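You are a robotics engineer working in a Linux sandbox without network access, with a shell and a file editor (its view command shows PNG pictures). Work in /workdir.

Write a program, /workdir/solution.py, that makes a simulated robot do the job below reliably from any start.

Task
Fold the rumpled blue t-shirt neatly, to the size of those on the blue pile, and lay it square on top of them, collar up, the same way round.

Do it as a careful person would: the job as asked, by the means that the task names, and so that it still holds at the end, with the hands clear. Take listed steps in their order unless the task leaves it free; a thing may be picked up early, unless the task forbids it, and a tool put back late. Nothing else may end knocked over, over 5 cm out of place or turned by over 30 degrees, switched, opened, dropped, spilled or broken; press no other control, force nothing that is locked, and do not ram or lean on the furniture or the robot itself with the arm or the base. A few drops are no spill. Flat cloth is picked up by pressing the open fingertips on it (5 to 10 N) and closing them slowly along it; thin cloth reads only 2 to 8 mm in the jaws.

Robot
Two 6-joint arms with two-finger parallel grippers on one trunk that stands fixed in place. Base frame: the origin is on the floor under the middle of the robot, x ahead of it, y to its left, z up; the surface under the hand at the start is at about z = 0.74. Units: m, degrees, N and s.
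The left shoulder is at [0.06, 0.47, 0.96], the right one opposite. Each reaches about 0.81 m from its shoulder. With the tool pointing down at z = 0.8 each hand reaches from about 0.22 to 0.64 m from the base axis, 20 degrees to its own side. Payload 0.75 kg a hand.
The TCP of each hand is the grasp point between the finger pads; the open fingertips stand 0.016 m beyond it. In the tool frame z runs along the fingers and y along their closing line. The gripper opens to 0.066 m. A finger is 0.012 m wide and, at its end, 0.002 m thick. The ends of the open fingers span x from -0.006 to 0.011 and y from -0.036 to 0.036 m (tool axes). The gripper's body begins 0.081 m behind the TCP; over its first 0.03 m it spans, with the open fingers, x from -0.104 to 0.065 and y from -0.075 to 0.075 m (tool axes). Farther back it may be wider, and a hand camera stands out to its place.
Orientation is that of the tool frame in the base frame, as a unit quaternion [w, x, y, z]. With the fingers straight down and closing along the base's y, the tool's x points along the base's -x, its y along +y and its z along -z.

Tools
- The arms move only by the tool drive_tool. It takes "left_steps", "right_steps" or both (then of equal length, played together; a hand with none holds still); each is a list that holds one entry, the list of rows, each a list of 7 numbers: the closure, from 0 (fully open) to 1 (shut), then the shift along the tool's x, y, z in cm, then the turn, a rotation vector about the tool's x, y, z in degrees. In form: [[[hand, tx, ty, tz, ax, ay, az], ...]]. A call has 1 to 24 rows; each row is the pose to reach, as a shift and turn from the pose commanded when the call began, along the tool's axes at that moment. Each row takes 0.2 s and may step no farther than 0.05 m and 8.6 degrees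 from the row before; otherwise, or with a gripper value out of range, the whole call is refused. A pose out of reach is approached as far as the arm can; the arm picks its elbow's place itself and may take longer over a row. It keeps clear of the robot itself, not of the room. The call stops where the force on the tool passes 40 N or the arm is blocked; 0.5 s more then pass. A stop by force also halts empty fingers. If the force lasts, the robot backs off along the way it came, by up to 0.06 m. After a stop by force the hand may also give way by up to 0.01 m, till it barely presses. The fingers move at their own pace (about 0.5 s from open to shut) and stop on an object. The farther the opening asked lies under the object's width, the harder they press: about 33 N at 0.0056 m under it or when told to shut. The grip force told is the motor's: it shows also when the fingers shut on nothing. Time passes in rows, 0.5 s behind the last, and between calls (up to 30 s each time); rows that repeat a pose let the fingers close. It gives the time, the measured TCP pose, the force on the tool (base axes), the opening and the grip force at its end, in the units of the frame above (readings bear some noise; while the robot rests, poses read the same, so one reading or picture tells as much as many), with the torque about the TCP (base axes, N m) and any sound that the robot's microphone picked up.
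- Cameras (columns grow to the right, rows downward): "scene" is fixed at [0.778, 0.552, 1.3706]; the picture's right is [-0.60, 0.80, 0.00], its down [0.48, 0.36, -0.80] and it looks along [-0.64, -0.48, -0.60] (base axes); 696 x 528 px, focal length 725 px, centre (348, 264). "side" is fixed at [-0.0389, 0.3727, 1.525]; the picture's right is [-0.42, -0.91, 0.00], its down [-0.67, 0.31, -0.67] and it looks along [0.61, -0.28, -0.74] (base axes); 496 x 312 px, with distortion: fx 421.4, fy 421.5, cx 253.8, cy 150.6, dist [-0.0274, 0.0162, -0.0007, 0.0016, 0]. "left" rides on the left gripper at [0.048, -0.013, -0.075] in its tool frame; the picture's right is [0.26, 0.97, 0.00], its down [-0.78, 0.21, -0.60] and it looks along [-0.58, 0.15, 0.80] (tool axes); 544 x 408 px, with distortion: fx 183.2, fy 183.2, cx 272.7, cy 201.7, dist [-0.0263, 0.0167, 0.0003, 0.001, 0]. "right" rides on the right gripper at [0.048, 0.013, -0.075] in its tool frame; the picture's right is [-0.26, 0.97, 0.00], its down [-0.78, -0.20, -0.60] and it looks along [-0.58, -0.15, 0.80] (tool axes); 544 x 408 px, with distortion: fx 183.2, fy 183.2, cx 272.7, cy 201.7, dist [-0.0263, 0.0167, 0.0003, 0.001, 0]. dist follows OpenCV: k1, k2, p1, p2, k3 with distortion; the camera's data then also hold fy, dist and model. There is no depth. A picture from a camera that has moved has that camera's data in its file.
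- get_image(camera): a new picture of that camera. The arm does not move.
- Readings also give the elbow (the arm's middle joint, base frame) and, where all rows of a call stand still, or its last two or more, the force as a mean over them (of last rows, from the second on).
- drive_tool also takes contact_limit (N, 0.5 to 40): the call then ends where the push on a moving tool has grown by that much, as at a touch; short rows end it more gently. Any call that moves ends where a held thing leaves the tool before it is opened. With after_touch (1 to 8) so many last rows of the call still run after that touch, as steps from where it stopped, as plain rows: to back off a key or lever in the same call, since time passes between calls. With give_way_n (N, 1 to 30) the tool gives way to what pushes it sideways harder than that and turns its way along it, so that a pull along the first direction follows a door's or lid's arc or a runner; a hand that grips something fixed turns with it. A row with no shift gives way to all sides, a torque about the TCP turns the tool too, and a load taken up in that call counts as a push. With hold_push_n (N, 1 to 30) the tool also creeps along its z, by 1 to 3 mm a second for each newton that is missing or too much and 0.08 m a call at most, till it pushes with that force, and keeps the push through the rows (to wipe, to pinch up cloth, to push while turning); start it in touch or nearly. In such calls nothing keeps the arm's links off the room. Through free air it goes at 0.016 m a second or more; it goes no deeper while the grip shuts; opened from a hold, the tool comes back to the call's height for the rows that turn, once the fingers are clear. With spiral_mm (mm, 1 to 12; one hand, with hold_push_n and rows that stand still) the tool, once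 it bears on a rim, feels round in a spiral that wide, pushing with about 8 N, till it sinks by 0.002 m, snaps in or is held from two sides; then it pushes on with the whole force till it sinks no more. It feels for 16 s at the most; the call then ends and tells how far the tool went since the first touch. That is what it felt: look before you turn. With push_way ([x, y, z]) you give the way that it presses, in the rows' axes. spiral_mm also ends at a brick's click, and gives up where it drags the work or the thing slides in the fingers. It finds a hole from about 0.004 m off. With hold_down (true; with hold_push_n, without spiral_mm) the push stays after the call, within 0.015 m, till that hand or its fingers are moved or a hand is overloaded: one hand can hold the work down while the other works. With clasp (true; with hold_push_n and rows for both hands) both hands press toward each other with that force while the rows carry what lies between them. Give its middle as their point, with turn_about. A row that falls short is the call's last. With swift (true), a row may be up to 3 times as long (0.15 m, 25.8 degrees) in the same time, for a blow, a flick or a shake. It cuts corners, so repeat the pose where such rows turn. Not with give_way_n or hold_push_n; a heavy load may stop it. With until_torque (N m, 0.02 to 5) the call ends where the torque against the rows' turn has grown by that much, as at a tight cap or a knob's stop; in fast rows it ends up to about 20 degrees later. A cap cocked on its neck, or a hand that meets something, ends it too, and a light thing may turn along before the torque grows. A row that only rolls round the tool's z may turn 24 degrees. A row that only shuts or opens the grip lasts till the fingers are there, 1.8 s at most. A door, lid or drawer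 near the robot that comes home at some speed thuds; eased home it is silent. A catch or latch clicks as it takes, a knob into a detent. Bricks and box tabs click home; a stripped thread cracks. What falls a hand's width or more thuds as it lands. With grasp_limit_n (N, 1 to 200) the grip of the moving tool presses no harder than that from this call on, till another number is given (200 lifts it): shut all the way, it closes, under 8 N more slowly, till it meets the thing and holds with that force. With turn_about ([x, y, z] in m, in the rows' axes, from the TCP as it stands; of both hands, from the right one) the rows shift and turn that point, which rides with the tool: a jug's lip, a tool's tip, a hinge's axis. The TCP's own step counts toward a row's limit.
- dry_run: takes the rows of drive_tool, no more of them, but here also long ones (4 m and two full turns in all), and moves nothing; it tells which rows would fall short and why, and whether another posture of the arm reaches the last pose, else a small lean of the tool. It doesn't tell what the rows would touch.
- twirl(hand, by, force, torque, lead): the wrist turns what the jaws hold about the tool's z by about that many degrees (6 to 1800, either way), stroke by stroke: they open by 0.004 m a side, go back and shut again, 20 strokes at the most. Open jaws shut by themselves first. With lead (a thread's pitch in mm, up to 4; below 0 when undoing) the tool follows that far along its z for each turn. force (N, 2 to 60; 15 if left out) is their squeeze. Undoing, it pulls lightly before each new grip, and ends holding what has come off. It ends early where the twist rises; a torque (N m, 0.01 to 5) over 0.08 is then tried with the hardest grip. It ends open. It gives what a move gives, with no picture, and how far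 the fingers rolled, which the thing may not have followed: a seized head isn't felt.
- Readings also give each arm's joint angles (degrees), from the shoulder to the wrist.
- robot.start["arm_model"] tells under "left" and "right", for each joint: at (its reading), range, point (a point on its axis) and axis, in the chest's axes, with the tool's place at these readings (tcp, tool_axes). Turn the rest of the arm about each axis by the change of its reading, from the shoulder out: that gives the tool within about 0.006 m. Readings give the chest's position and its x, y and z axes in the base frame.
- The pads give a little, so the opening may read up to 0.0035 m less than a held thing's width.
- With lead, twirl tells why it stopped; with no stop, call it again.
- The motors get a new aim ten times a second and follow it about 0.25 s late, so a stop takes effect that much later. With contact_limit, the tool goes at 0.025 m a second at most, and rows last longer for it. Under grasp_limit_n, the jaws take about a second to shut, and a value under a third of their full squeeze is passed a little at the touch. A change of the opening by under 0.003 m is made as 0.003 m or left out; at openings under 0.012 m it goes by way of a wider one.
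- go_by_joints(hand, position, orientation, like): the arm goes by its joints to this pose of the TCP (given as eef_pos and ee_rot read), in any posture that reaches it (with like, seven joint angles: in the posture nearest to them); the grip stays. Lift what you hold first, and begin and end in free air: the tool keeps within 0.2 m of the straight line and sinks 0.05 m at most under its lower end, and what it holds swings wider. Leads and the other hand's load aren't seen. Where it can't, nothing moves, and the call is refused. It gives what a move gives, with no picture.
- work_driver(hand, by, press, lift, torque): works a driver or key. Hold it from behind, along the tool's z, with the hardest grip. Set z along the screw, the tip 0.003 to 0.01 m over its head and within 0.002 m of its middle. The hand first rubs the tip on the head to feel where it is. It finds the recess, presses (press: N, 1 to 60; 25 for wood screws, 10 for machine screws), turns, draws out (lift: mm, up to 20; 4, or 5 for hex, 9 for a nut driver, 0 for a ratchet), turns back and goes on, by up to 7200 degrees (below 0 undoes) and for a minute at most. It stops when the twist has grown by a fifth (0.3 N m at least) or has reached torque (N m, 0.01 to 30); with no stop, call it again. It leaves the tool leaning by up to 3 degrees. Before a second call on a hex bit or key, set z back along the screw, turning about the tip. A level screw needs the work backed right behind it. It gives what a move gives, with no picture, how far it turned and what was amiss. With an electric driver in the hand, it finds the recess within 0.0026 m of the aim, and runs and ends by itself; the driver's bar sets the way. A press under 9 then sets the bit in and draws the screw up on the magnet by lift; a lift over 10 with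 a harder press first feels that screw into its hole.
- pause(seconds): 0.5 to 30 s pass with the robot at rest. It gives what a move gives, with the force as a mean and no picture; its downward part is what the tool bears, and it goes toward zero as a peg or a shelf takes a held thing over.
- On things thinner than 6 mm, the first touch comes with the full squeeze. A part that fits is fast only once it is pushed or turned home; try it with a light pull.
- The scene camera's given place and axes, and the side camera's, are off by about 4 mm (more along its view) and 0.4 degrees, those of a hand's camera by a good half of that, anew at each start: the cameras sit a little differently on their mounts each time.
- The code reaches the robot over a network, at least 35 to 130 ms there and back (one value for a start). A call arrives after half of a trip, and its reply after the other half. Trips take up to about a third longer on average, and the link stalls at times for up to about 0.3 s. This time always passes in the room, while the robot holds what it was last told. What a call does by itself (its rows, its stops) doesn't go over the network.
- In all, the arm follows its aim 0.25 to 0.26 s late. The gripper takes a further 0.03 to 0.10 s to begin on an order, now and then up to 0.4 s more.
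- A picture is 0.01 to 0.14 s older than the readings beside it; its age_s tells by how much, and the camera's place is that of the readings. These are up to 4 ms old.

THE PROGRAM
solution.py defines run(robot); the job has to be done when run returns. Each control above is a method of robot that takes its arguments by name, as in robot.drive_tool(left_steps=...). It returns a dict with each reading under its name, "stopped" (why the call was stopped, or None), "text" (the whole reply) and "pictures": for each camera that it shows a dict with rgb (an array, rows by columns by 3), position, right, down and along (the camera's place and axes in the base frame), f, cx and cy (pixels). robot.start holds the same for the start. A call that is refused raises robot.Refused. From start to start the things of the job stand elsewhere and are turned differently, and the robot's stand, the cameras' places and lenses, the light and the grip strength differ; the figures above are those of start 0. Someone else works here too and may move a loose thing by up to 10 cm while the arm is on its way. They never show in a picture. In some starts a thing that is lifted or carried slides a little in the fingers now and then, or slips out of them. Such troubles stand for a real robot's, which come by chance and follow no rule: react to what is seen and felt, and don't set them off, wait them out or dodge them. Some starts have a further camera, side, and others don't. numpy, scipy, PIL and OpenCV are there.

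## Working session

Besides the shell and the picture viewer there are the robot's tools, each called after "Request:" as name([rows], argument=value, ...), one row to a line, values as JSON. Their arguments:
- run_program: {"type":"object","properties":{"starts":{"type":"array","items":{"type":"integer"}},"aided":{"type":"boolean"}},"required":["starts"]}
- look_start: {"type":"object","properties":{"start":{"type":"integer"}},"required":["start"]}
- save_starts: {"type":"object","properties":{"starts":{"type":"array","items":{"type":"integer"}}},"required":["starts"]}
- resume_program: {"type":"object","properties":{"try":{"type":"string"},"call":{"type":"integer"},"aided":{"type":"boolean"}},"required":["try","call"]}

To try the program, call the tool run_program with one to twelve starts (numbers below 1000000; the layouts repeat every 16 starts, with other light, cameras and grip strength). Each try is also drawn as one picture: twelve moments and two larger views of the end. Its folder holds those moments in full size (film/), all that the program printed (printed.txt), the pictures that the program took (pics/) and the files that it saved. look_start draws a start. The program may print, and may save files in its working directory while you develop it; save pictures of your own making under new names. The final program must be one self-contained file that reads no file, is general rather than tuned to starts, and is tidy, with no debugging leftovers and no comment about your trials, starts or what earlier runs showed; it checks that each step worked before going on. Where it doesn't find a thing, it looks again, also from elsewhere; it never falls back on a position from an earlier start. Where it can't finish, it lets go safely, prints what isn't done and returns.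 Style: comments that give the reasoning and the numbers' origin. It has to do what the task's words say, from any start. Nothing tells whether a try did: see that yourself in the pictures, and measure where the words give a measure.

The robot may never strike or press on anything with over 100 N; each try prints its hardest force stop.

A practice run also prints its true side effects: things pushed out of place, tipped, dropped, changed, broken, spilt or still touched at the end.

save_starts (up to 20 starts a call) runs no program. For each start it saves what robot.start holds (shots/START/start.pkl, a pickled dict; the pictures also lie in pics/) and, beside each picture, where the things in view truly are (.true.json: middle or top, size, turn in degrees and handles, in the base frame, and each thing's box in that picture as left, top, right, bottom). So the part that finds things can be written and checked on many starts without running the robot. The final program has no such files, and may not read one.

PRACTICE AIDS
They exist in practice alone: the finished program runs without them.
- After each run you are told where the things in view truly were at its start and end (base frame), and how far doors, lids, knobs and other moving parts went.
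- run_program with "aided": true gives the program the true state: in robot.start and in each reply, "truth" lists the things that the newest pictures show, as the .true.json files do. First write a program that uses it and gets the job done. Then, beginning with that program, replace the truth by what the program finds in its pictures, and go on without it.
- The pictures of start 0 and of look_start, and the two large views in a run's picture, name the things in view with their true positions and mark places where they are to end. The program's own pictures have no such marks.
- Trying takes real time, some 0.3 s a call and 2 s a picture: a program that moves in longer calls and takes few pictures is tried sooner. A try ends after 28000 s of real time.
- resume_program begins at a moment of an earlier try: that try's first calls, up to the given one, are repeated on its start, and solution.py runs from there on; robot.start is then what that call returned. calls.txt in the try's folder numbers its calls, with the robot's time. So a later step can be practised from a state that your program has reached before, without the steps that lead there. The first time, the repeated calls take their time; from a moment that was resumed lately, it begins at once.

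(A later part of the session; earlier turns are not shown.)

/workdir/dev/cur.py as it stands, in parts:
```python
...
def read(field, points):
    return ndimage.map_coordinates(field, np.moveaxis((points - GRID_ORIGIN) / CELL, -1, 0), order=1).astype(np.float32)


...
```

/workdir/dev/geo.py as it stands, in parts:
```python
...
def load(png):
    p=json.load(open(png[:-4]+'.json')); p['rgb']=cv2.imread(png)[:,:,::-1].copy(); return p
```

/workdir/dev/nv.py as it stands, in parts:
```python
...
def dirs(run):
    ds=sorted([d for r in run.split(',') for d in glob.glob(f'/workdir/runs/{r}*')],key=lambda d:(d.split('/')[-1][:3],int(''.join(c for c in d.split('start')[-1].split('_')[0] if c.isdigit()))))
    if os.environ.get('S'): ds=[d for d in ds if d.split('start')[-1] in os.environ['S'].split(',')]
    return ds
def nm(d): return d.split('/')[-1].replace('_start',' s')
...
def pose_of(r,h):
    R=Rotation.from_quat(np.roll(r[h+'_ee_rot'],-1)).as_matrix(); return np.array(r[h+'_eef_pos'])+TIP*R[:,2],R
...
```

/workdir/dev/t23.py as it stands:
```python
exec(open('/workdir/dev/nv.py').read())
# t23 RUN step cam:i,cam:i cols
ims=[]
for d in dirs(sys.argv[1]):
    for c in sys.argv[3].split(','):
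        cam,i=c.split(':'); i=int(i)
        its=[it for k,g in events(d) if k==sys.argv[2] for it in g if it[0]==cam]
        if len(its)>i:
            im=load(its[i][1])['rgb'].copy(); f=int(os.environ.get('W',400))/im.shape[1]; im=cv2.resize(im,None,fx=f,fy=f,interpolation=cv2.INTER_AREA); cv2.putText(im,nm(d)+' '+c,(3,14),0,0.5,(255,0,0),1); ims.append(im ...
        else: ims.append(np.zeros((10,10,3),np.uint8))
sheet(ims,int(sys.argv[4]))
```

View /workdir/dev/v.png

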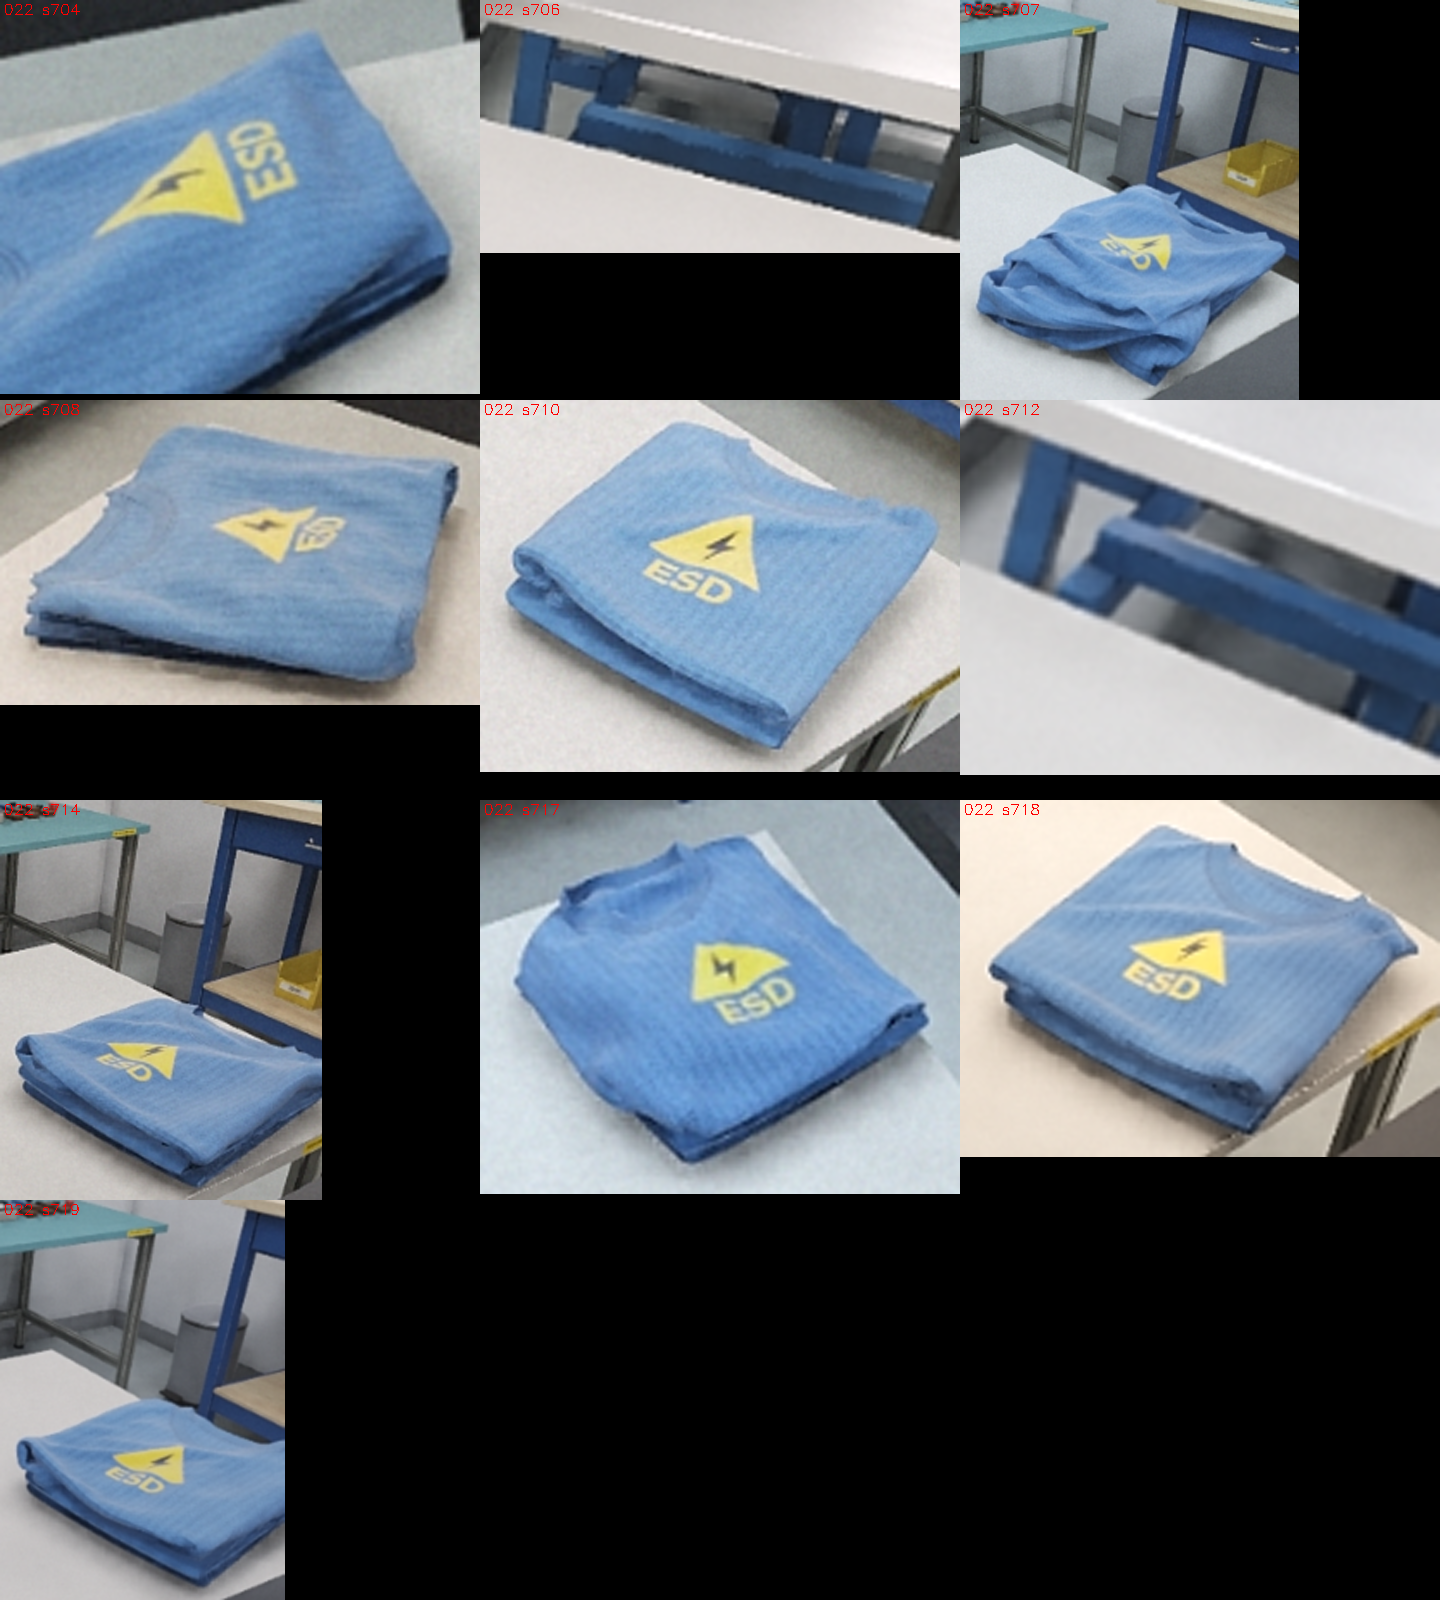

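```bash
cd /workdir && S=704,717,708,710 W=380 python dev/t23.py 022 lay_on_pile side:0,side:1,side:2,side:3,side:4 5
```

```text
(no output)
```

View /workdir/dev/v.png

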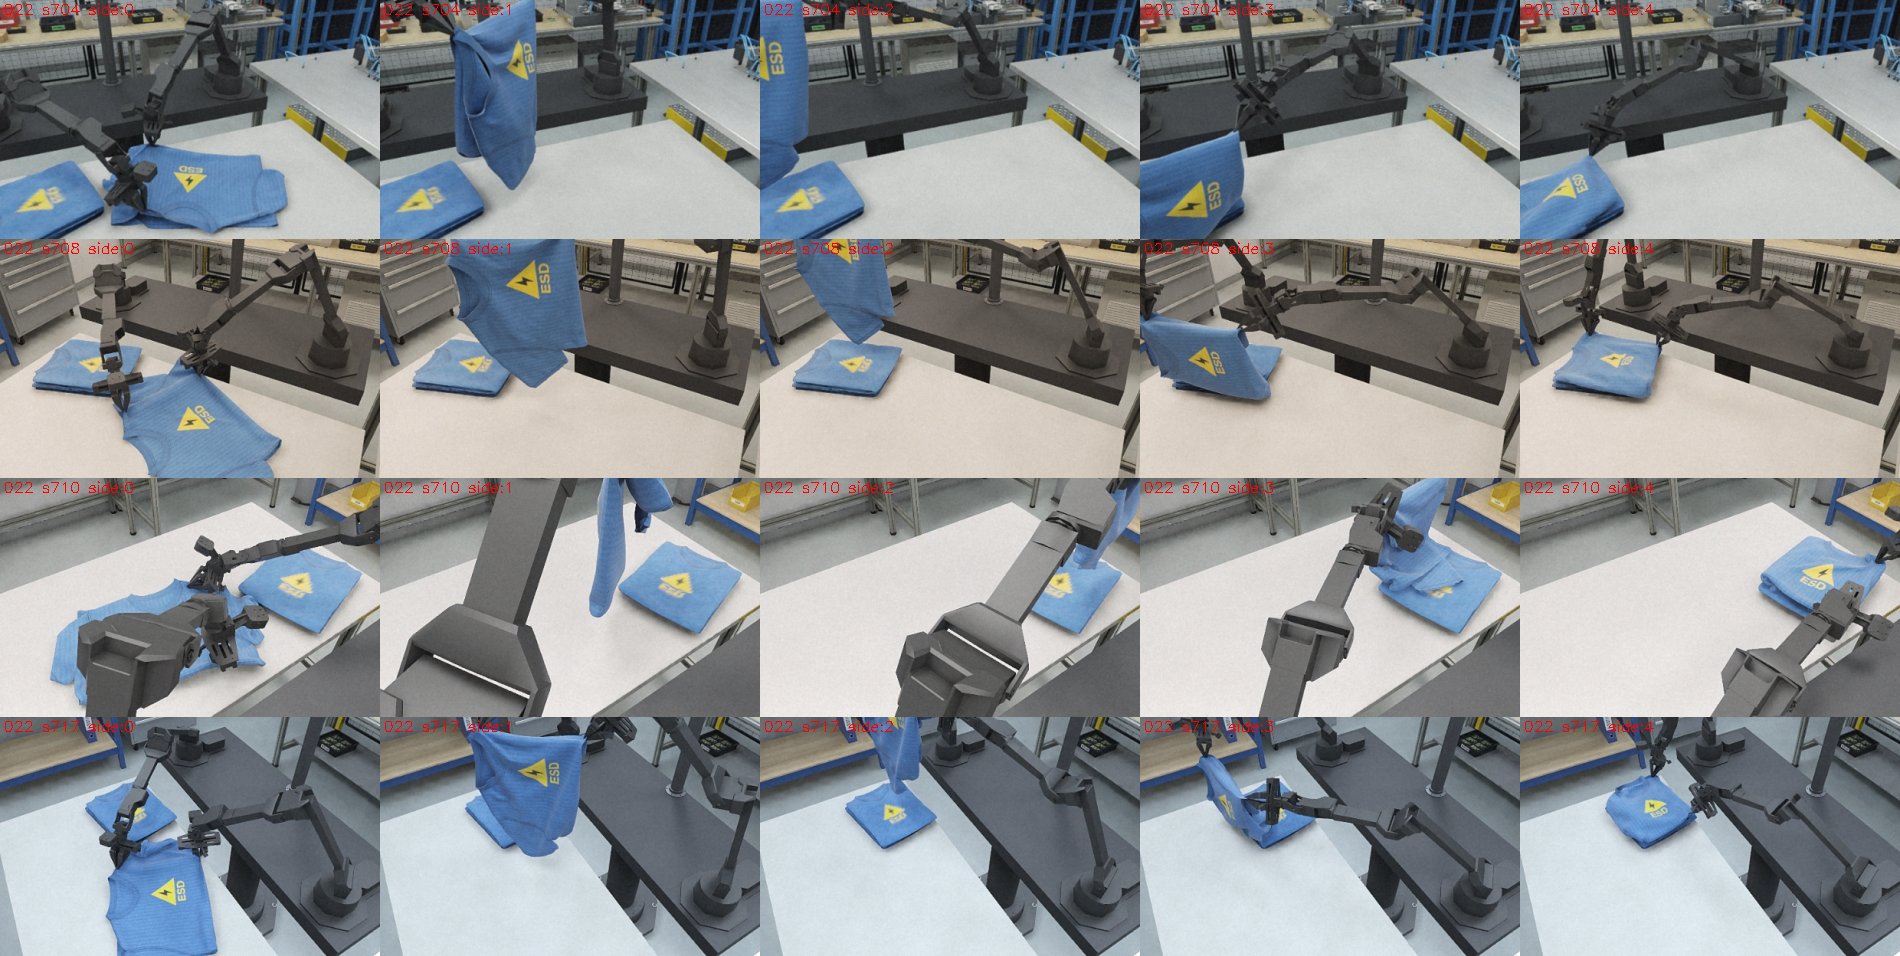

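```bash
cd /workdir && W=370 python dev/t23.py 022 lay_on_pile scene:0,scene:1 4; for d in runs/022*; do grep -A16 -E "^span" $d/dbg.txt | grep -E "^(span|    [lr])" | awk '{printf "%s ", $0} END {print ""}' | sed -E 's/ +/ /g; s/F\[[^]]*\]//g; s/off \[[^]]*\]//g' | cut -c1-420; done
```

```text
span 0.306 L 0.34 hem 0.019 gap 0.062 c -0.016 hangs 1 l [0.297 0.056 0.791]   w0.0027 r [ 0.579 -0.025 0.781]   w0.0033 l [0.297 0.056 0.791]   w0.0027 r [ 0.58 -0.024 0.785]   w0.0033 l [0.3 0.052 0.792]   w0.0027 r [ 0.58 -0.023 0.786]   w0.0033 l [0.319 0.069 1.288]   w0.0027 r [ 0.54 -0.127 1.278]   w0.0033 l [ 0.297 -0.204 1.304]   w0.0027 r [ 0.395 -0.488 1.314]   w0.003 

span 0.315 L 0.361 hem -0.009 gap 0.05 c -0.018 hangs 1 l [0.31 0.079 0.794]   w0.0035 r [0.602 0.001 0.778]   w0.003 l [0.312 0.075 0.795]   w0.0035 r [0.602 0.001 0.778]   w0.003 l [0.312 0.075 0.795]   w0.0035 r [0.602 0.002 0.779]   w0.003 l [0.317 0.073 1.284]   w0.0035 r [ 0.541 -0.129 1.278]   w0.003 l [ 0.302 -0.198 1.3 ]   w0.0032 r [ 0.378 -0.493 1.316]   w0.003 
span 0.335 L 0.373 hem -0.032 gap 0.05 c -0.017 hangs 1 l [0.315 0.09 0.795]   w0.002 r [ 0.627 -0.005 0.773]   w0.002 l [0.318 0.087 0.796]   w0.002 r [ 0.626 -0.005 0.773]   w0.002 l [0.318 0.087 0.796]   w0.002 r [ 0.627 -0.005 0.774]   w0.002 l [0.308 0.08 1.29 ]   w0.0018 r [ 0.55 -0.138 1.28 ]   w0.0022 l [ 0.307 -0.166 1.304]   w0.0018 r [ 0.357 -0.491 1.317]   w0.0022 
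span 0.298 L 0.355 hem -0.015 gap 0.055 c -0.02 hangs 1 l [0.307 0.089 0.795]   w0.0034 r [ 0.566 -0.037 0.772]   w0.0028 l [0.311 0.085 0.795]   w0.0034 r [ 0.566 -0.037 0.773]   w0.0028 l [0.311 0.085 0.795]   w0.0034 r [ 0.569 -0.035 0.773]   w0.0028 l [0.322 0.065 1.284]   w0.0034 r [ 0.535 -0.123 1.278]   w0.0028 l [ 0.288 -0.206 1.303]   w0.0034 r [ 0.381 -0.481 1.311]   w0.0028 
span 0.302 L 0.347 hem -0.003 gap 0.05 c -0.014 hangs 1 l [0.312 0.083 0.795]   w0.0039 r [0.593 0.009 0.778]   w0.0031 l [0.312 0.083 0.795]   w0.0039 r [0.593 0.01 0.78 ]   w0.0031 l [0.315 0.079 0.796]   w0.0039 r [0.593 0.011 0.78 ]   w0.0031 l [0.321 0.068 1.289]   w0.0037 r [ 0.539 -0.127 1.279]   w0.0031 l [ 0.295 -0.203 1.303]   w0.0037 r [ 0.381 -0.487 1.315]   w0.0031 
span 0.32 L 0.339 hem 0.031 gap 0.066 c -0.015 hangs 1 l [0.31 0.07 0.797]   w0.0022 r [ 0.6 -0.028 0.78 ]   w0.0041 l [0.31 0.07 0.799]   w0.0022 r [ 0.602 -0.027 0.784]   w0.0041 l [0.313 0.067 0.8 ]   w0.0022 r [ 0.602 -0.026 0.785]   w0.0041 l [0.315 0.075 1.29 ]   w0.0022 r [ 0.545 -0.13 1.277]   w0.0041 l [ 0.313 -0.176 1.302]   w0.0022 r [ 0.363 -0.487 1.314]   w0.0041 
span 0.311 L 0.346 hem 0.027 gap 0.066 c -0.017 hangs 1 l [0.311 0.043 0.788]   w0.0034 r [ 0.596 -0.046 0.777]   w0.0042 l [0.313 0.041 0.789]   w0.0034 r [ 0.596 -0.046 0.779]   w0.0042 l [0.313 0.041 0.789]   w0.0034 r [ 0.598 -0.045 0.78 ]   w0.0042 l [0.318 0.07 1.286]   w0.0034 r [ 0.538 -0.13 1.278]   w0.0042 l [ 0.331 -0.167 1.303]   w0.0034 r [ 0.369 -0.469 1.311]   w0.0042 

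span 0.318 L 0.359 hem -0.003 gap 0.05 c -0.013 hangs 1 l [0.321 0.068 0.79 ]   w0.0022 r [ 0.611 -0.038 0.773]   w0.0032 l [0.322 0.068 0.791]   w0.0022 r [ 0.613 -0.035 0.776]   w0.0032 l [0.324 0.065 0.791]   w0.0022 r [ 0.613 -0.035 0.777]   w0.0032 l [0.317 0.072 1.286]   w0.0022 r [ 0.543 -0.132 1.278]   w0.0032 l [ 0.328 -0.172 1.303]   w0.0022 r [ 0.382 -0.48 1.311]   w0.003 
span 0.306 L 0.344 hem 0.023 gap 0.066 c -0.016 hangs 1 l [0.322 0.053 0.788]   w0.0037 r [ 0.6 -0.04 0.777]   w0.0046 l [0.323 0.052 0.789]   w0.0037 r [ 0.603 -0.038 0.783]   w0.0046 l [0.325 0.05 0.79 ]   w0.0037 r [ 0.603 -0.038 0.784]   w0.0046 l [0.32 0.07 1.289]   w0.0036 r [ 0.537 -0.125 1.276]   w0.0044 l [ 0.313 -0.182 1.297]   w0.0036 r [ 0.401 -0.462 1.311]   w0.0044 
span 0.299 L 0.341 hem 0.015 gap 0.064 c -0.012 hangs 1 l [0.318 0.083 0.791]   w0.0044 r [0.593 0.006 0.775]   w0.0042 l [0.318 0.083 0.791]   w0.0044 r [0.593 0.006 0.775]   w0.0042 l [0.32 0.08 0.792]   w0.0044 r [0.593 0.006 0.775]   w0.0042 l [0.324 0.069 1.289]   w0.0044 r [ 0.536 -0.121 1.277]   w0.0042 l [ 0.299 -0.2 1.303]   w0.0044 r [ 0.374 -0.483 1.31 ]   w0.0042 
```

View /workdir/dev/v.png

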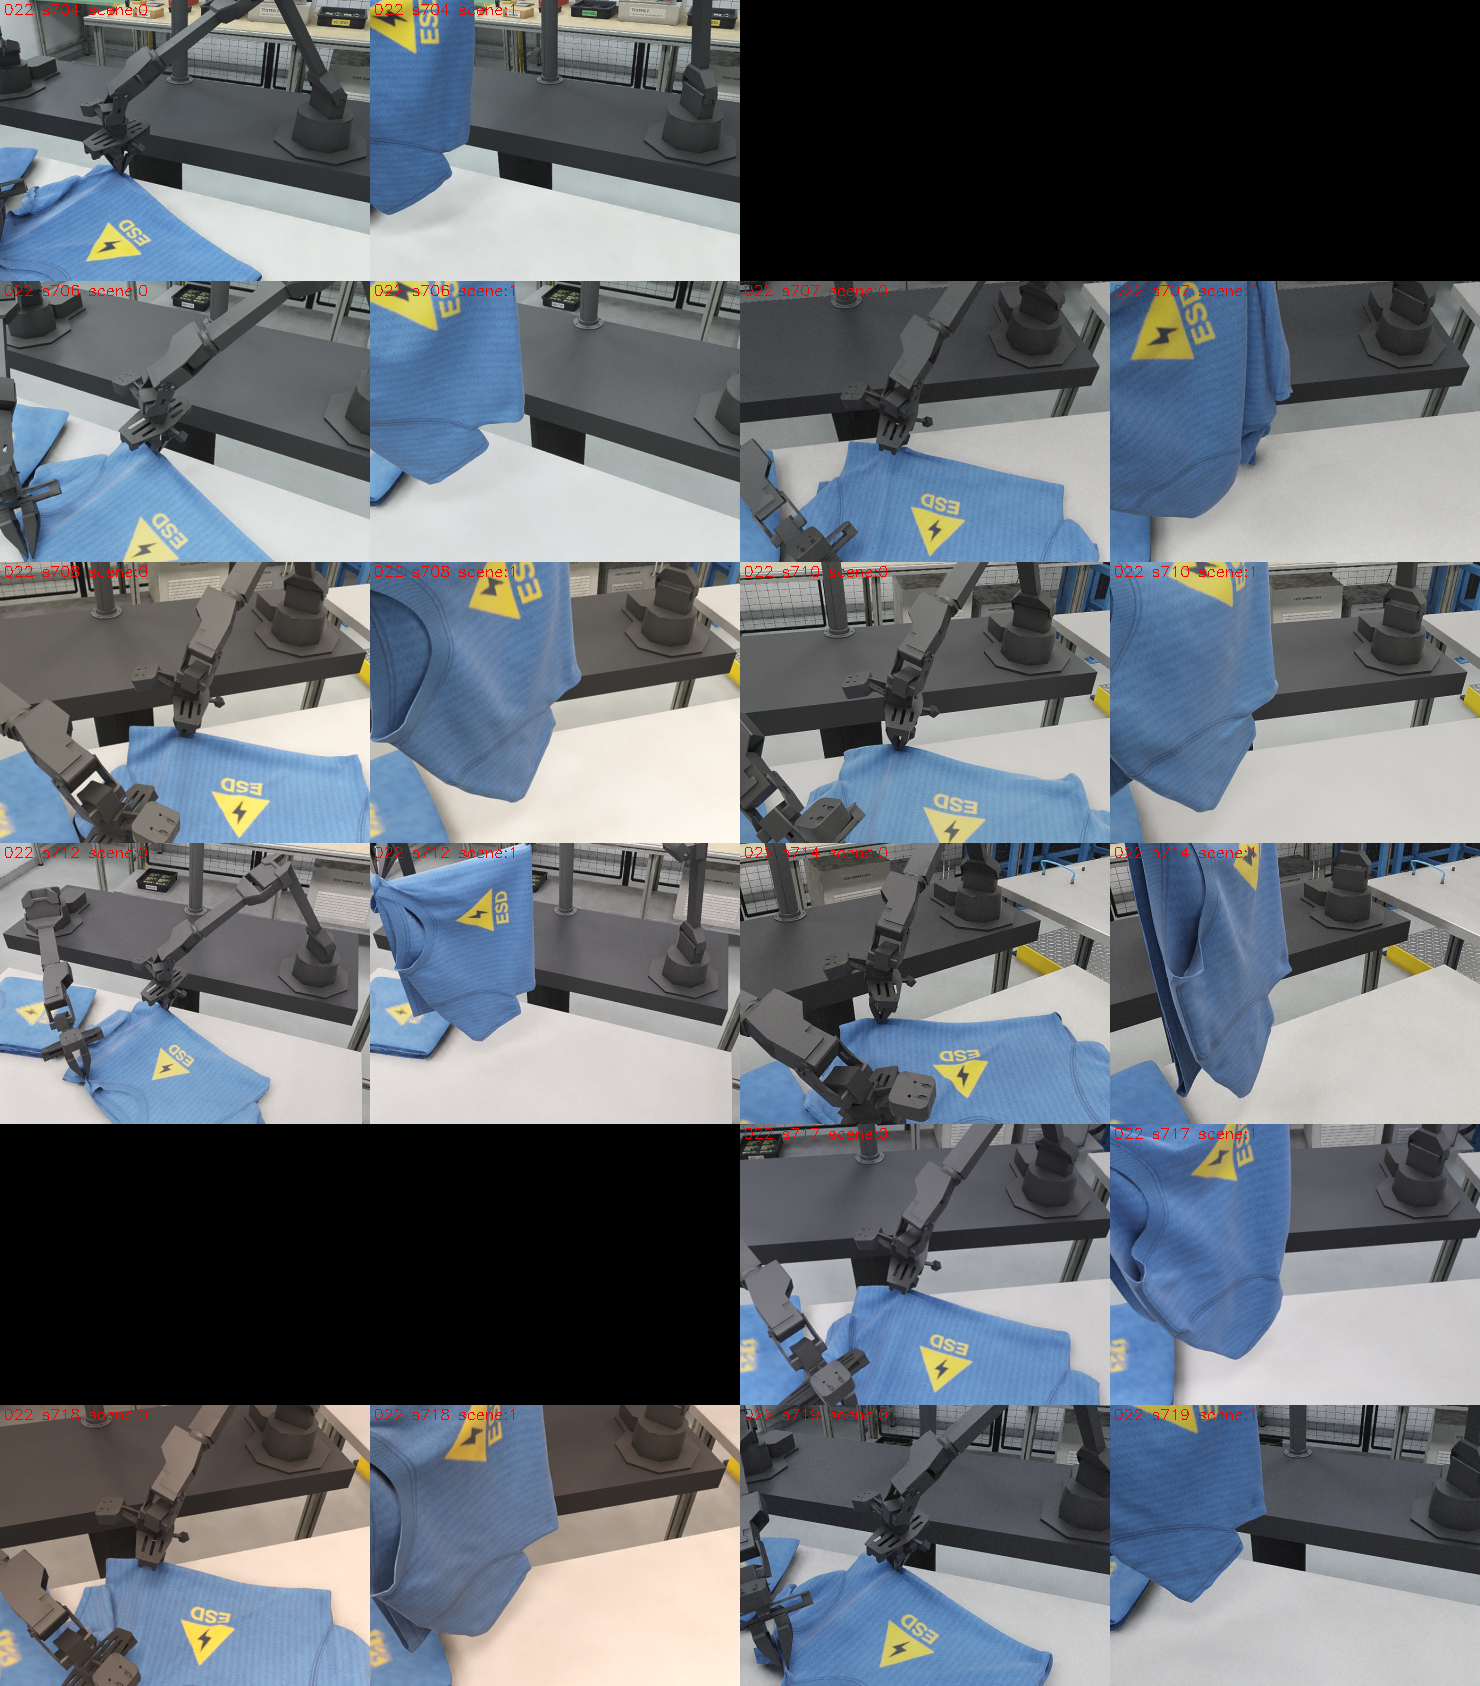

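```bash
cd /workdir && cat > dev/t31.py <<'E'
exec(open('/workdir/dev/nv.py').read())
import re
np.set_printoptions(precision=0,suppress=True,linewidth=250,legacy='1.25')
Z22={704:.799,706:.793,707:.79,708:.79,710:.792,712:.791,714:.791,717:.797,718:.79,719:.79}
for d in dirs(sys.argv[1]):
    if 'laid on' not in open(d+'/dbg.txt').read(): continue
    lg=pickle.load(open(d+'/log.pkl','rb')); i=next(i for i,x in enumerate(lg) if x[1]=='lay_on_pile')
    dist=lambda r:np.linalg.norm(pose_of(r,'left')[0]-pose_of(r,'right')[0])
    j=max(k for k in range(i) if lg[k][1]=='shut'); d0=dist(lg[j][2])
    R=[x[2] for x in lg[i:] if x[1]=='lay_on_pile' and 'left_eef_pos' in x[2]]
    R=[r for r in R if pose_of(r,'left')[0][2]>0.80 or pose_of(r,'left')[0][1]<-0.05][:11]
    tr=[t for x in lg for t in (x[2].get('truth') or []) if t['name']=='blue t-shirt']
    z=(tr[-1]['centre'][2],tr[-1]['top_z']) if tr else (Z22.get(int(d.split('start')[-1]),0),0)
    print(nm(d),'z %.3f top %.3f'%z,'d %.0f'%(1000*d0),'stretch',1000*(np.array([dist(r) for r in R])-d0),'dz',1000*np.array([pose_of(r,'right')[0][2]-pose_of(r,'left')[0][2] for r in R[:7]]))
E
python dev/t31.py 017,018,019,021,022
```

```text
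017 s304 z 0.792 top 0.825 d 244 stretch [-8. -3. -3. -2.  1.  5.  4.  3.  3.  2.  3.] dz [-7.  8.  8. 13. -5. -2. -2.]
017 s305 z 0.796 top 0.838 d 240 stretch [-5. -4. -4. -4.  3.  3. -0.  1.  5.  4.  1.] dz [-6. 12. 11. 16. -7. -3. -2.]
017 s306 z 0.794 top 0.825 d 235 stretch [-4. -4. -4. -7.  4.  6.  5.  4.  4.  3.  2.] dz [-12.   8.   7.  26.  -7. -10.  -7.]
017 s307 z 0.794 top 0.824 d 232 stretch [-2. -4. -4. -6.  5.  4.  3.  5.  4.  3.  0.] dz [-12.   6.   6.  27. -10.  -9.  -1.]
017 s308 z 0.797 top 0.841 d 247 stretch [-4. -2. -1. -1.  3.  0.  3.  3.  4.  2.  0.] dz [-12.   6.   8.   7.   1.  -1.   3.]
017 s310 z 0.798 top 0.832 d 259 stretch [-4. -3. -3. -7.  3. 11.  5.  1.  3.  4.  1.] dz [-12.   8.   8.  27.   4. -26.  -2.]
017 s312 z 0.792 top 0.824 d 243 stretch [-3. -4. -4. -5.  5.  3.  3.  1.  5.  4.  4.] dz [-15.   7.   7.  15.  -7.  -2.  -1.]
017 s314 z 0.797 top 0.834 d 230 stretch [-4. -3. -3. -2.  2.  4.  4.  2.  5.  2.  1.] dz [-5.  7.  7. 11. -4. -2. -3.]
017 s315 z 0.793 top 0.821 d 253 stretch [-3. -2. -2.  0.  3.  2.  3.  3.  3.  4.  1.] dz [-14.   7.   6.  13.  -5.   0.  -2.]
017 s316 z 0.800 top 0.840 d 241 stretch [-4. -4. -3. -2.  3.  1.  0.  2.  4.  5.  5.] dz [-9. 11. 11.  7.  2. -5.  3.]
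017 s318 z 0.793 top 0.823 d 239 stretch [-4. -7. -6. -6.  2.  1.  0.  3.  8.  5.  4.] dz [-10.   6.   8.   9.  -2.   1.  -0.]
018 s400 z 0.794 top 0.824 d 290 stretch [-7. -2. -2. -1.  2.  3.  4.  3.  6.  0.  2.] dz [-7.  8.  7. 12. -4. -3.  2.]
018 s401 z 0.792 top 0.827 d 292 stretch [-10.  -2.  -3.  -3.   2.  -0.   0.   1.   5.   4.   4.] dz [-8. 10. 10. 16. -6.  2. -4.]
018 s402 z 0.789 top 0.825 d 300 stretch [-8. -3. -3. -3.  2.  6.  2.  1.  3.  2.  3.] dz [-7.  9.  8. 11. -4. -2.  3.]
018 s403 z 0.791 top 0.831 d 286 stretch [ 7.  1.  1. -7. -3. -3. -2.  5.  2.  5.  2.] dz [-29. -29. -28.  -7.   6.   5.  10.]
018 s404 z 0.790 top 0.823 d 266 stretch [-9.  0. -1. -0.  2.  2.  2.  1.  4.  3. -1.] dz [-8.  4.  4. 13. -8.  1. -2.]
018 s405 z 0.791 top 0.839 d 282 stretch [-10.  -3.  -3.  -3.   4.   4.   3.   4.   3.   0.   3.] dz [-9.  5.  5. 11. -4.  1. -2.]
018 s407 z 0.795 top 0.833 d 276 stretch [-8. -2. -2. -1.  4.  4.  2.  0.  7.  2.  2.] dz [ -5.   8.   9.  15. -11.   3.   4.]
018 s409 z 0.792 top 0.831 d 294 stretch [-9. -4. -4. -3.  0.  1.  2.  3.  6.  4.  3.] dz [-8.  8.  6.  6.  3. -1. -2.]
018 s410 z 0.793 top 0.823 d 307 stretch [-7. -4. -4. -4.  3.  4.  3.  1.  7.  3.  2.] dz [-8. 13. 12. 16. -7. -4.  2.]
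018 s413 z 0.792 top 0.822 d 279 stretch [-9. -5. -5. -4.  2.  3.  2.  3.  6.  7.  5.] dz [-8.  7.  5. 10.  1.  1. -1.]
018 s414 z 0.788 top 0.829 d 282 stretch [-8. -6. -5. -5.  3.  1.  1.  3.  7.  5.  3.] dz [-12.   9.   8.  12.  -1.   2.  -2.]
018 s415 z 0.794 top 0.829 d 294 stretch [-8. -2. -2. -0.  0.  3.  3. -0.  5.  2.  3.] dz [-10.   7.   6.   6.  -1.   4.  -1.]
019 s512 z 0.797 top 0.837 d 278 stretch [-7. -3. -2. -2.  7.  1.  5.  2.  3.  3. -1.] dz [-10.   9.   8.   7.   4.  -6.   4.]
019 s513 z 0.791 top 0.822 d 260 stretch [-10.  -7.  -7.  -7.  -2.  -3.  -3.  -0.   6.   8.   3.] dz [-11.   9.   9.  12.  -1.  -1.  -1.]
019 s514 z 0.796 top 0.849 d 274 stretch [-8. -5. -5. -4.  2.  3.  0.  2.  8.  5.  1.] dz [-4. 12. 13. 13. -2. -5.  5.]
019 s515 z 0.791 top 0.827 d 259 stretch [  1.  -4.  -4. -10.  -4.  -4.  -3.   1.   2.   2.   2.] dz [-28. -28. -26.  -7.   7.   6.  14.]
019 s517 z 0.796 top 0.846 d 281 stretch [-9. -2. -3. -2.  5.  3.  2.  2.  5.  4. -0.] dz [-4.  7.  8. 14. -6. -1.  1.]
019 s518 z 0.790 top 0.818 d 265 stretch [-8. -5. -5. -3.  3.  4.  3.  3.  5.  1.  0.] dz [ -9.   8.   6.  11. -10.   4.   2.]
019 s520 z 0.796 top 0.838 d 254 stretch [-9. -4. -4. -4.  7.  4.  3.  1.  6.  2.  1.] dz [-9. 11.  9. 14. -4.  1. -4.]
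019 s522 z 0.794 top 0.838 d 296 stretch [-9. -3. -3. -3.  1.  4.  1.  5.  6.  5.  3.] dz [-10.   8.   9.  13.  -5.   2.  -2.]
019 s523 z 0.792 top 0.829 d 244 stretch [-11.  -2.  -2.  -1.   2.   2.   4.   7.   3.   4.   0.] dz [-7.  4.  3. 12. -1. -3.  1.]
019 s524 z 0.794 top 0.827 d 304 stretch [-12.  -5.  -5.  -4.  -0.  -1.  -2.   3.   8.   6.   7.] dz [-14.   7.   7.   6.   3.  -1.  -1.]
019 s525 z 0.795 top 0.842 d 262 stretch [-10.  -2.  -2.  -3.   5.   3.   5.   3.   4.   1.   2.] dz [-3.  8.  7. 17. -7.  1. -3.]
019 s526 z 0.793 top 0.842 d 259 stretch [-9. -7. -7. -6.  1.  1. -0.  5.  8.  8.  3.] dz [-4.  5.  5. 11. -3.  2.  2.]
021 s608 z 0.789 top 0.823 d 290 stretch [ 1.  9. 10. 10. 17. 16. 15. 13. 13. 17. 14.] dz [-7.  9.  9. 13. -3. -8.  5.]
021 s609 z 0.789 top 0.817 d 306 stretch [-3.  1.  1.  3.  6.  7.  6. 10. 18. 20. 15.] dz [-7. 17. 16. 13. -1.  2. -2.]
021 s610 z 0.790 top 0.831 d 293 stretch [ 1.  5.  5.  6. 12. 12.  9. 15. 21. 18. 17.] dz [-6. 13. 13. 17. -3. -1. -2.]
021 s611 z 0.792 top 0.823 d 307 stretch [ 5.  9.  9. 11. 14. 13. 16. 14. 17. 14. 12.] dz [-11.  13.  13.   8.   2.   3.  -3.]
021 s612 z 0.791 top 0.833 d 304 stretch [ 0.  6.  6.  5. 13. 15. 12. 14. 16. 16. 13.] dz [ -8.   9.   9.  23. -12.   2.  -4.]
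021 s613 z 0.792 top 0.821 d 305 stretch [ 3.  8.  8. 10. 12. 15. 15. 16. 15. 15. 12.] dz [-14.  11.  11.  12.  -6.   1.  -2.]
021 s614 z 0.791 top 0.821 d 291 stretch [ 1. 10. 10.  9. 15. 14. 14. 15. 17. 13. 15.] dz [-6.  7.  7. 12. -3. -1.  2.]
021 s615 z 0.791 top 0.833 d 298 stretch [-0.  8.  9. 10. 13. 13. 14. 13. 18. 15. 12.] dz [-9. 16. 14.  6.  6. -1. -2.]
021 s617 z 0.789 top 0.828 d 287 stretch [-1.  5.  5.  8. 11. 11. 13. 15. 21. 18. 13.] dz [-9. 10. 11. 10.  1. -1.  1.]
021 s622 z 0.790 top 0.830 d 303 stretch [-3.  0.  1.  3.  9. 10.  9. 14. 20. 22. 19.] dz [-7. 18. 17. 17. -3.  0. -2.]
022 s704 z 0.799 top 0.000 d 294 stretch [ 2.  8.  8.  7. 13. 14. 13. 11. 12.  1. -1.] dz [-10.  10.   8.  11.  -5.  -0.   1.]
022 s706 z 0.793 top 0.000 d 303 stretch [-2.  1.  1.  2. 12. 11. 11. 12. 13.  8.  1.] dz [-7. 16. 15. 19. -8. -2. -3.]
022 s707 z 0.790 top 0.000 d 323 stretch [ 3.  6.  5.  7. 15. 13. 13. 11. 10.  2. -1.] dz [-10.  12.  12.   8.  -1.   3.  -1.]
022 s708 z 0.790 top 0.000 d 286 stretch [-1.  5.  4.  3. 12. 15. 11. 12. 12.  5. -1.] dz [ -6.   8.   8.  22. -12.  -1.  -1.]
022 s710 z 0.792 top 0.000 d 290 stretch [ 3.  7.  7.  9. 12. 13. 12. 14.  9.  3. -0.] dz [-10.  12.  12.   9.   2.  -3.   1.]
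022 s712 z 0.791 top 0.000 d 308 stretch [ 0.  7.  6.  6. 11. 13. 13. 11. 10.  5.  1.] dz [-13.  12.  10.  16.  -5.  -2.   4.]
022 s714 z 0.791 top 0.000 d 299 stretch [-2.  5.  5.  5. 10. 10.  9. 13. 14. 11.  4.] dz [-7.  8.  8.  8. -4.  6.  0.]
022 s717 z 0.797 top 0.000 d 306 stretch [-1.  7.  7.  8. 13. 11. 10. 14. 11.  4. -1.] dz [-8.  8.  7.  6. -2.  7. -3.]
022 s718 z 0.790 top 0.000 d 294 stretch [-1.  0.  0.  3.  5.  8.  8. 13. 18. 14.  3.] dz [-13.  14.  12.  16.  -2.  -5.  -1.]
022 s719 z 0.790 top 0.000 d 287 stretch [-2.  6.  5.  4. 11. 11.  9. 12. 12.  8.  1.] dz [-13.   7.   8.  19.  -7.  -3.   2.]
```

```bash
cd /workdir && for s in 708 707; do grep -B34 -E "^span" runs/022_start$s/dbg.txt | cut -c1-170; done; P=1 python dev/stk.py 022 3
```

```text
    r [0.287 0.003 0.76 ] off [ 3. -2. -2.] F[2. 4. 2.] w0.0034 
[112 release t=179.4 real=1467]  
    l [0.436 0.395 0.87 ] off [ -7.   1. -19.] F[-1.  1. -5.] w0.0305 
    r [ 0.281 -0.003  0.846] off [ -3.  -8. -30.] F[-0. -2. -4.] w0.0305 
[113 look t=183.3 real=1473]  
    l [0.364 0.329 1.116] off [  4.  -1. -14.] F[ 0. -0. -6.] w0.0 
    r [ 0.361 -0.136  1.078] off [  1.   4. -22.] F[-0.  1. -6.] w0.0 
[116 look t=185.0 real=1477]  
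    l [0.448 0.301 1.195] off [-2.  1. -5.] F[-11.   6. -11.] w0.0 
    r [ 0.448 -0.139  1.174] off [-2.  1. -6.] F[-11. -11. -12.] w0.0 
pile [ 0.427 -0.328] -72.898 score 0.7675988
pack foot [0.344 0.213] -22.0 0.9539407 width 0.489 collar [0.355 0.008] 0.0 clear 0.48105815 hem -0.015 0.0 foot [0.004, 0.001, 0.001, 0.0, -0.002]
[119 pinch t=188.4 real=1484]  
    r [ 0.588 -0.012  0.818] off [ -6.  -2. -12.] F[-14. -11.   2.] w0.0549 
[120 pinch t=189.6 real=1485]  
    r [ 0.591 -0.01   0.769] off [-3. -0. -6.] F[2. 3. 3.] w0.0549 
pinch right [ 0.594 -0.01 ] shift [-0.02  -0.028] agree 0.9886966
[122 pinch t=190.8 real=1488]  
    r [ 0.574 -0.04   0.756] off [ -4.  -2. -10.] F[-17. -13.   2.] w0.0549 
[123 pinch t=191.6 real=1492]  
    r [ 0.573 -0.04   0.745] off [ -5.  -4. -10.] F[-15. -12.   4.] w0.0549 
[125 shut t=199.3 real=1588]  
    r [ 0.576 -0.031  0.742] off [ -3.   5. -13.] F[-3.  0. 10.] w0.0073 
[126 pinch t=202.7 real=1633]  
    l [0.301 0.095 0.827] off [-1.  7. -3.] F[-6.  8.  2.] w0.0448 
[127 pinch t=203.9 real=1650]  
    l [0.303 0.089 0.776] off [1. 2. 1.] F[ 2. -4.  4.] w0.0448 
pinch left [0.302 0.088] shift [ 0.006 -0.004] agree 0.99760836
[129 pinch t=204.8 real=1665]  
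    l [0.303 0.089 0.756] off [-4.  7. -4.] F[-6.  8.  3.] w0.0448 
[130 pinch t=205.6 real=1676]  
    l [0.308 0.083 0.747] off [-4.  6. -2.] F[-6. 10.  7.] w0.0448 
[132 shut t=209.1 real=1730]  
    l [0.312 0.079 0.746] off [ 1.  2. -3.] F[-4.  8. 10.] w0.0036 
span 0.298 L 0.355 hem -0.015 gap 0.055 c -0.02 hangs 1
    r [ 0.286 -0.003  0.76 ] off [ 2. -3. -2.] F[1. 1. 4.] w0.0022 
[104 release t=162.4 real=1416]  
    l [0.438 0.401 0.871] off [ -6.   1. -18.] F[ 0.  1. -4.] w0.0304 
    r [ 0.282 -0.007  0.847] off [ -1.  -7. -30.] F[ 0.  0. -5.] w0.0301 
[105 look t=165.8 real=1420]  
    l [0.363 0.33  1.117] off [  3.  -0. -13.] F[-1.  0. -4.] w0.0 
    r [ 0.362 -0.135  1.077] off [  2.   5. -23.] F[ 1.  1. -5.] w0.0 
[108 look t=167.4 real=1424]  
    l [0.448 0.301 1.193] off [-2.  1. -7.] F[-8.  5. -8.] w0.0 
    r [ 0.447 -0.139  1.172] off [-3.  1. -8.] F[-10. -10. -10.] w0.0 
pile [ 0.427 -0.326] -82.224 score 0.7010466
pack foot [0.343 0.214] -21.0 0.9286495 width 0.482 collar [0.373 0.013] 2.5 clear 0.42181265 hem -0.032 -0.008 foot [0.004, 0.001, -0.002, 0.001, 0.003]
[111 pinch t=171.1 real=1430]  
    r [ 0.613 -0.012  0.818] off [ -7.  -2. -12.] F[-10.  -9.   3.] w0.0502 
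[112 pinch t=172.3 real=1432]  
    r [ 0.614 -0.012  0.762] off [ -6.  -3. -13.] F[-11.  -5.   6.] w0.0502 
pinch right [ 0.62 -0.01] shift [0.008 0.004] agree 0.8562875
[114 pinch t=173.2 real=1438]  
    r [ 0.628 -0.006  0.76 ] off [ -7.  -3. -13.] F[-11.  -4.   6.] w0.0502 
[115 pinch t=174.1 real=1447]  
    r [ 0.629 -0.005  0.746] off [ -6.  -2. -13.] F[-11.  -3.   7.] w0.0502 
[117 shut t=177.8 real=1496]  
    r [0.633 0.    0.743] off [ -2.   3. -15.] F[-12.  -1.  14.] w0.0022 
[118 pinch t=181.0 real=1533]  
    l [0.304 0.098 0.825] off [-2.  6. -5.] F[-5.  8.  2.] w0.0454 
[119 pinch t=182.2 real=1548]  
    l [0.306 0.093 0.774] off [ 0.  2. -1.] F[ 2. -2.  4.] w0.0454 
pinch left [0.306 0.092] shift [ 0.01  -0.006] agree 0.9885448
[121 pinch t=183.1 real=1560]  
    l [0.311 0.089 0.756] off [-5.  5. -5.] F[-5.  6.  3.] w0.0454 
[122 pinch t=183.9 real=1571]  
    l [0.316 0.084 0.747] off [-5.  4. -2.] F[-7.  7.  8.] w0.045 
[124 shut t=187.1 real=1616]  
    l [0.32  0.082 0.746] off [-0.  1. -3.] F[-1.  4. 10.] w0.002 
span 0.335 L 0.373 hem -0.032 gap 0.05 c -0.017 hangs 1
```

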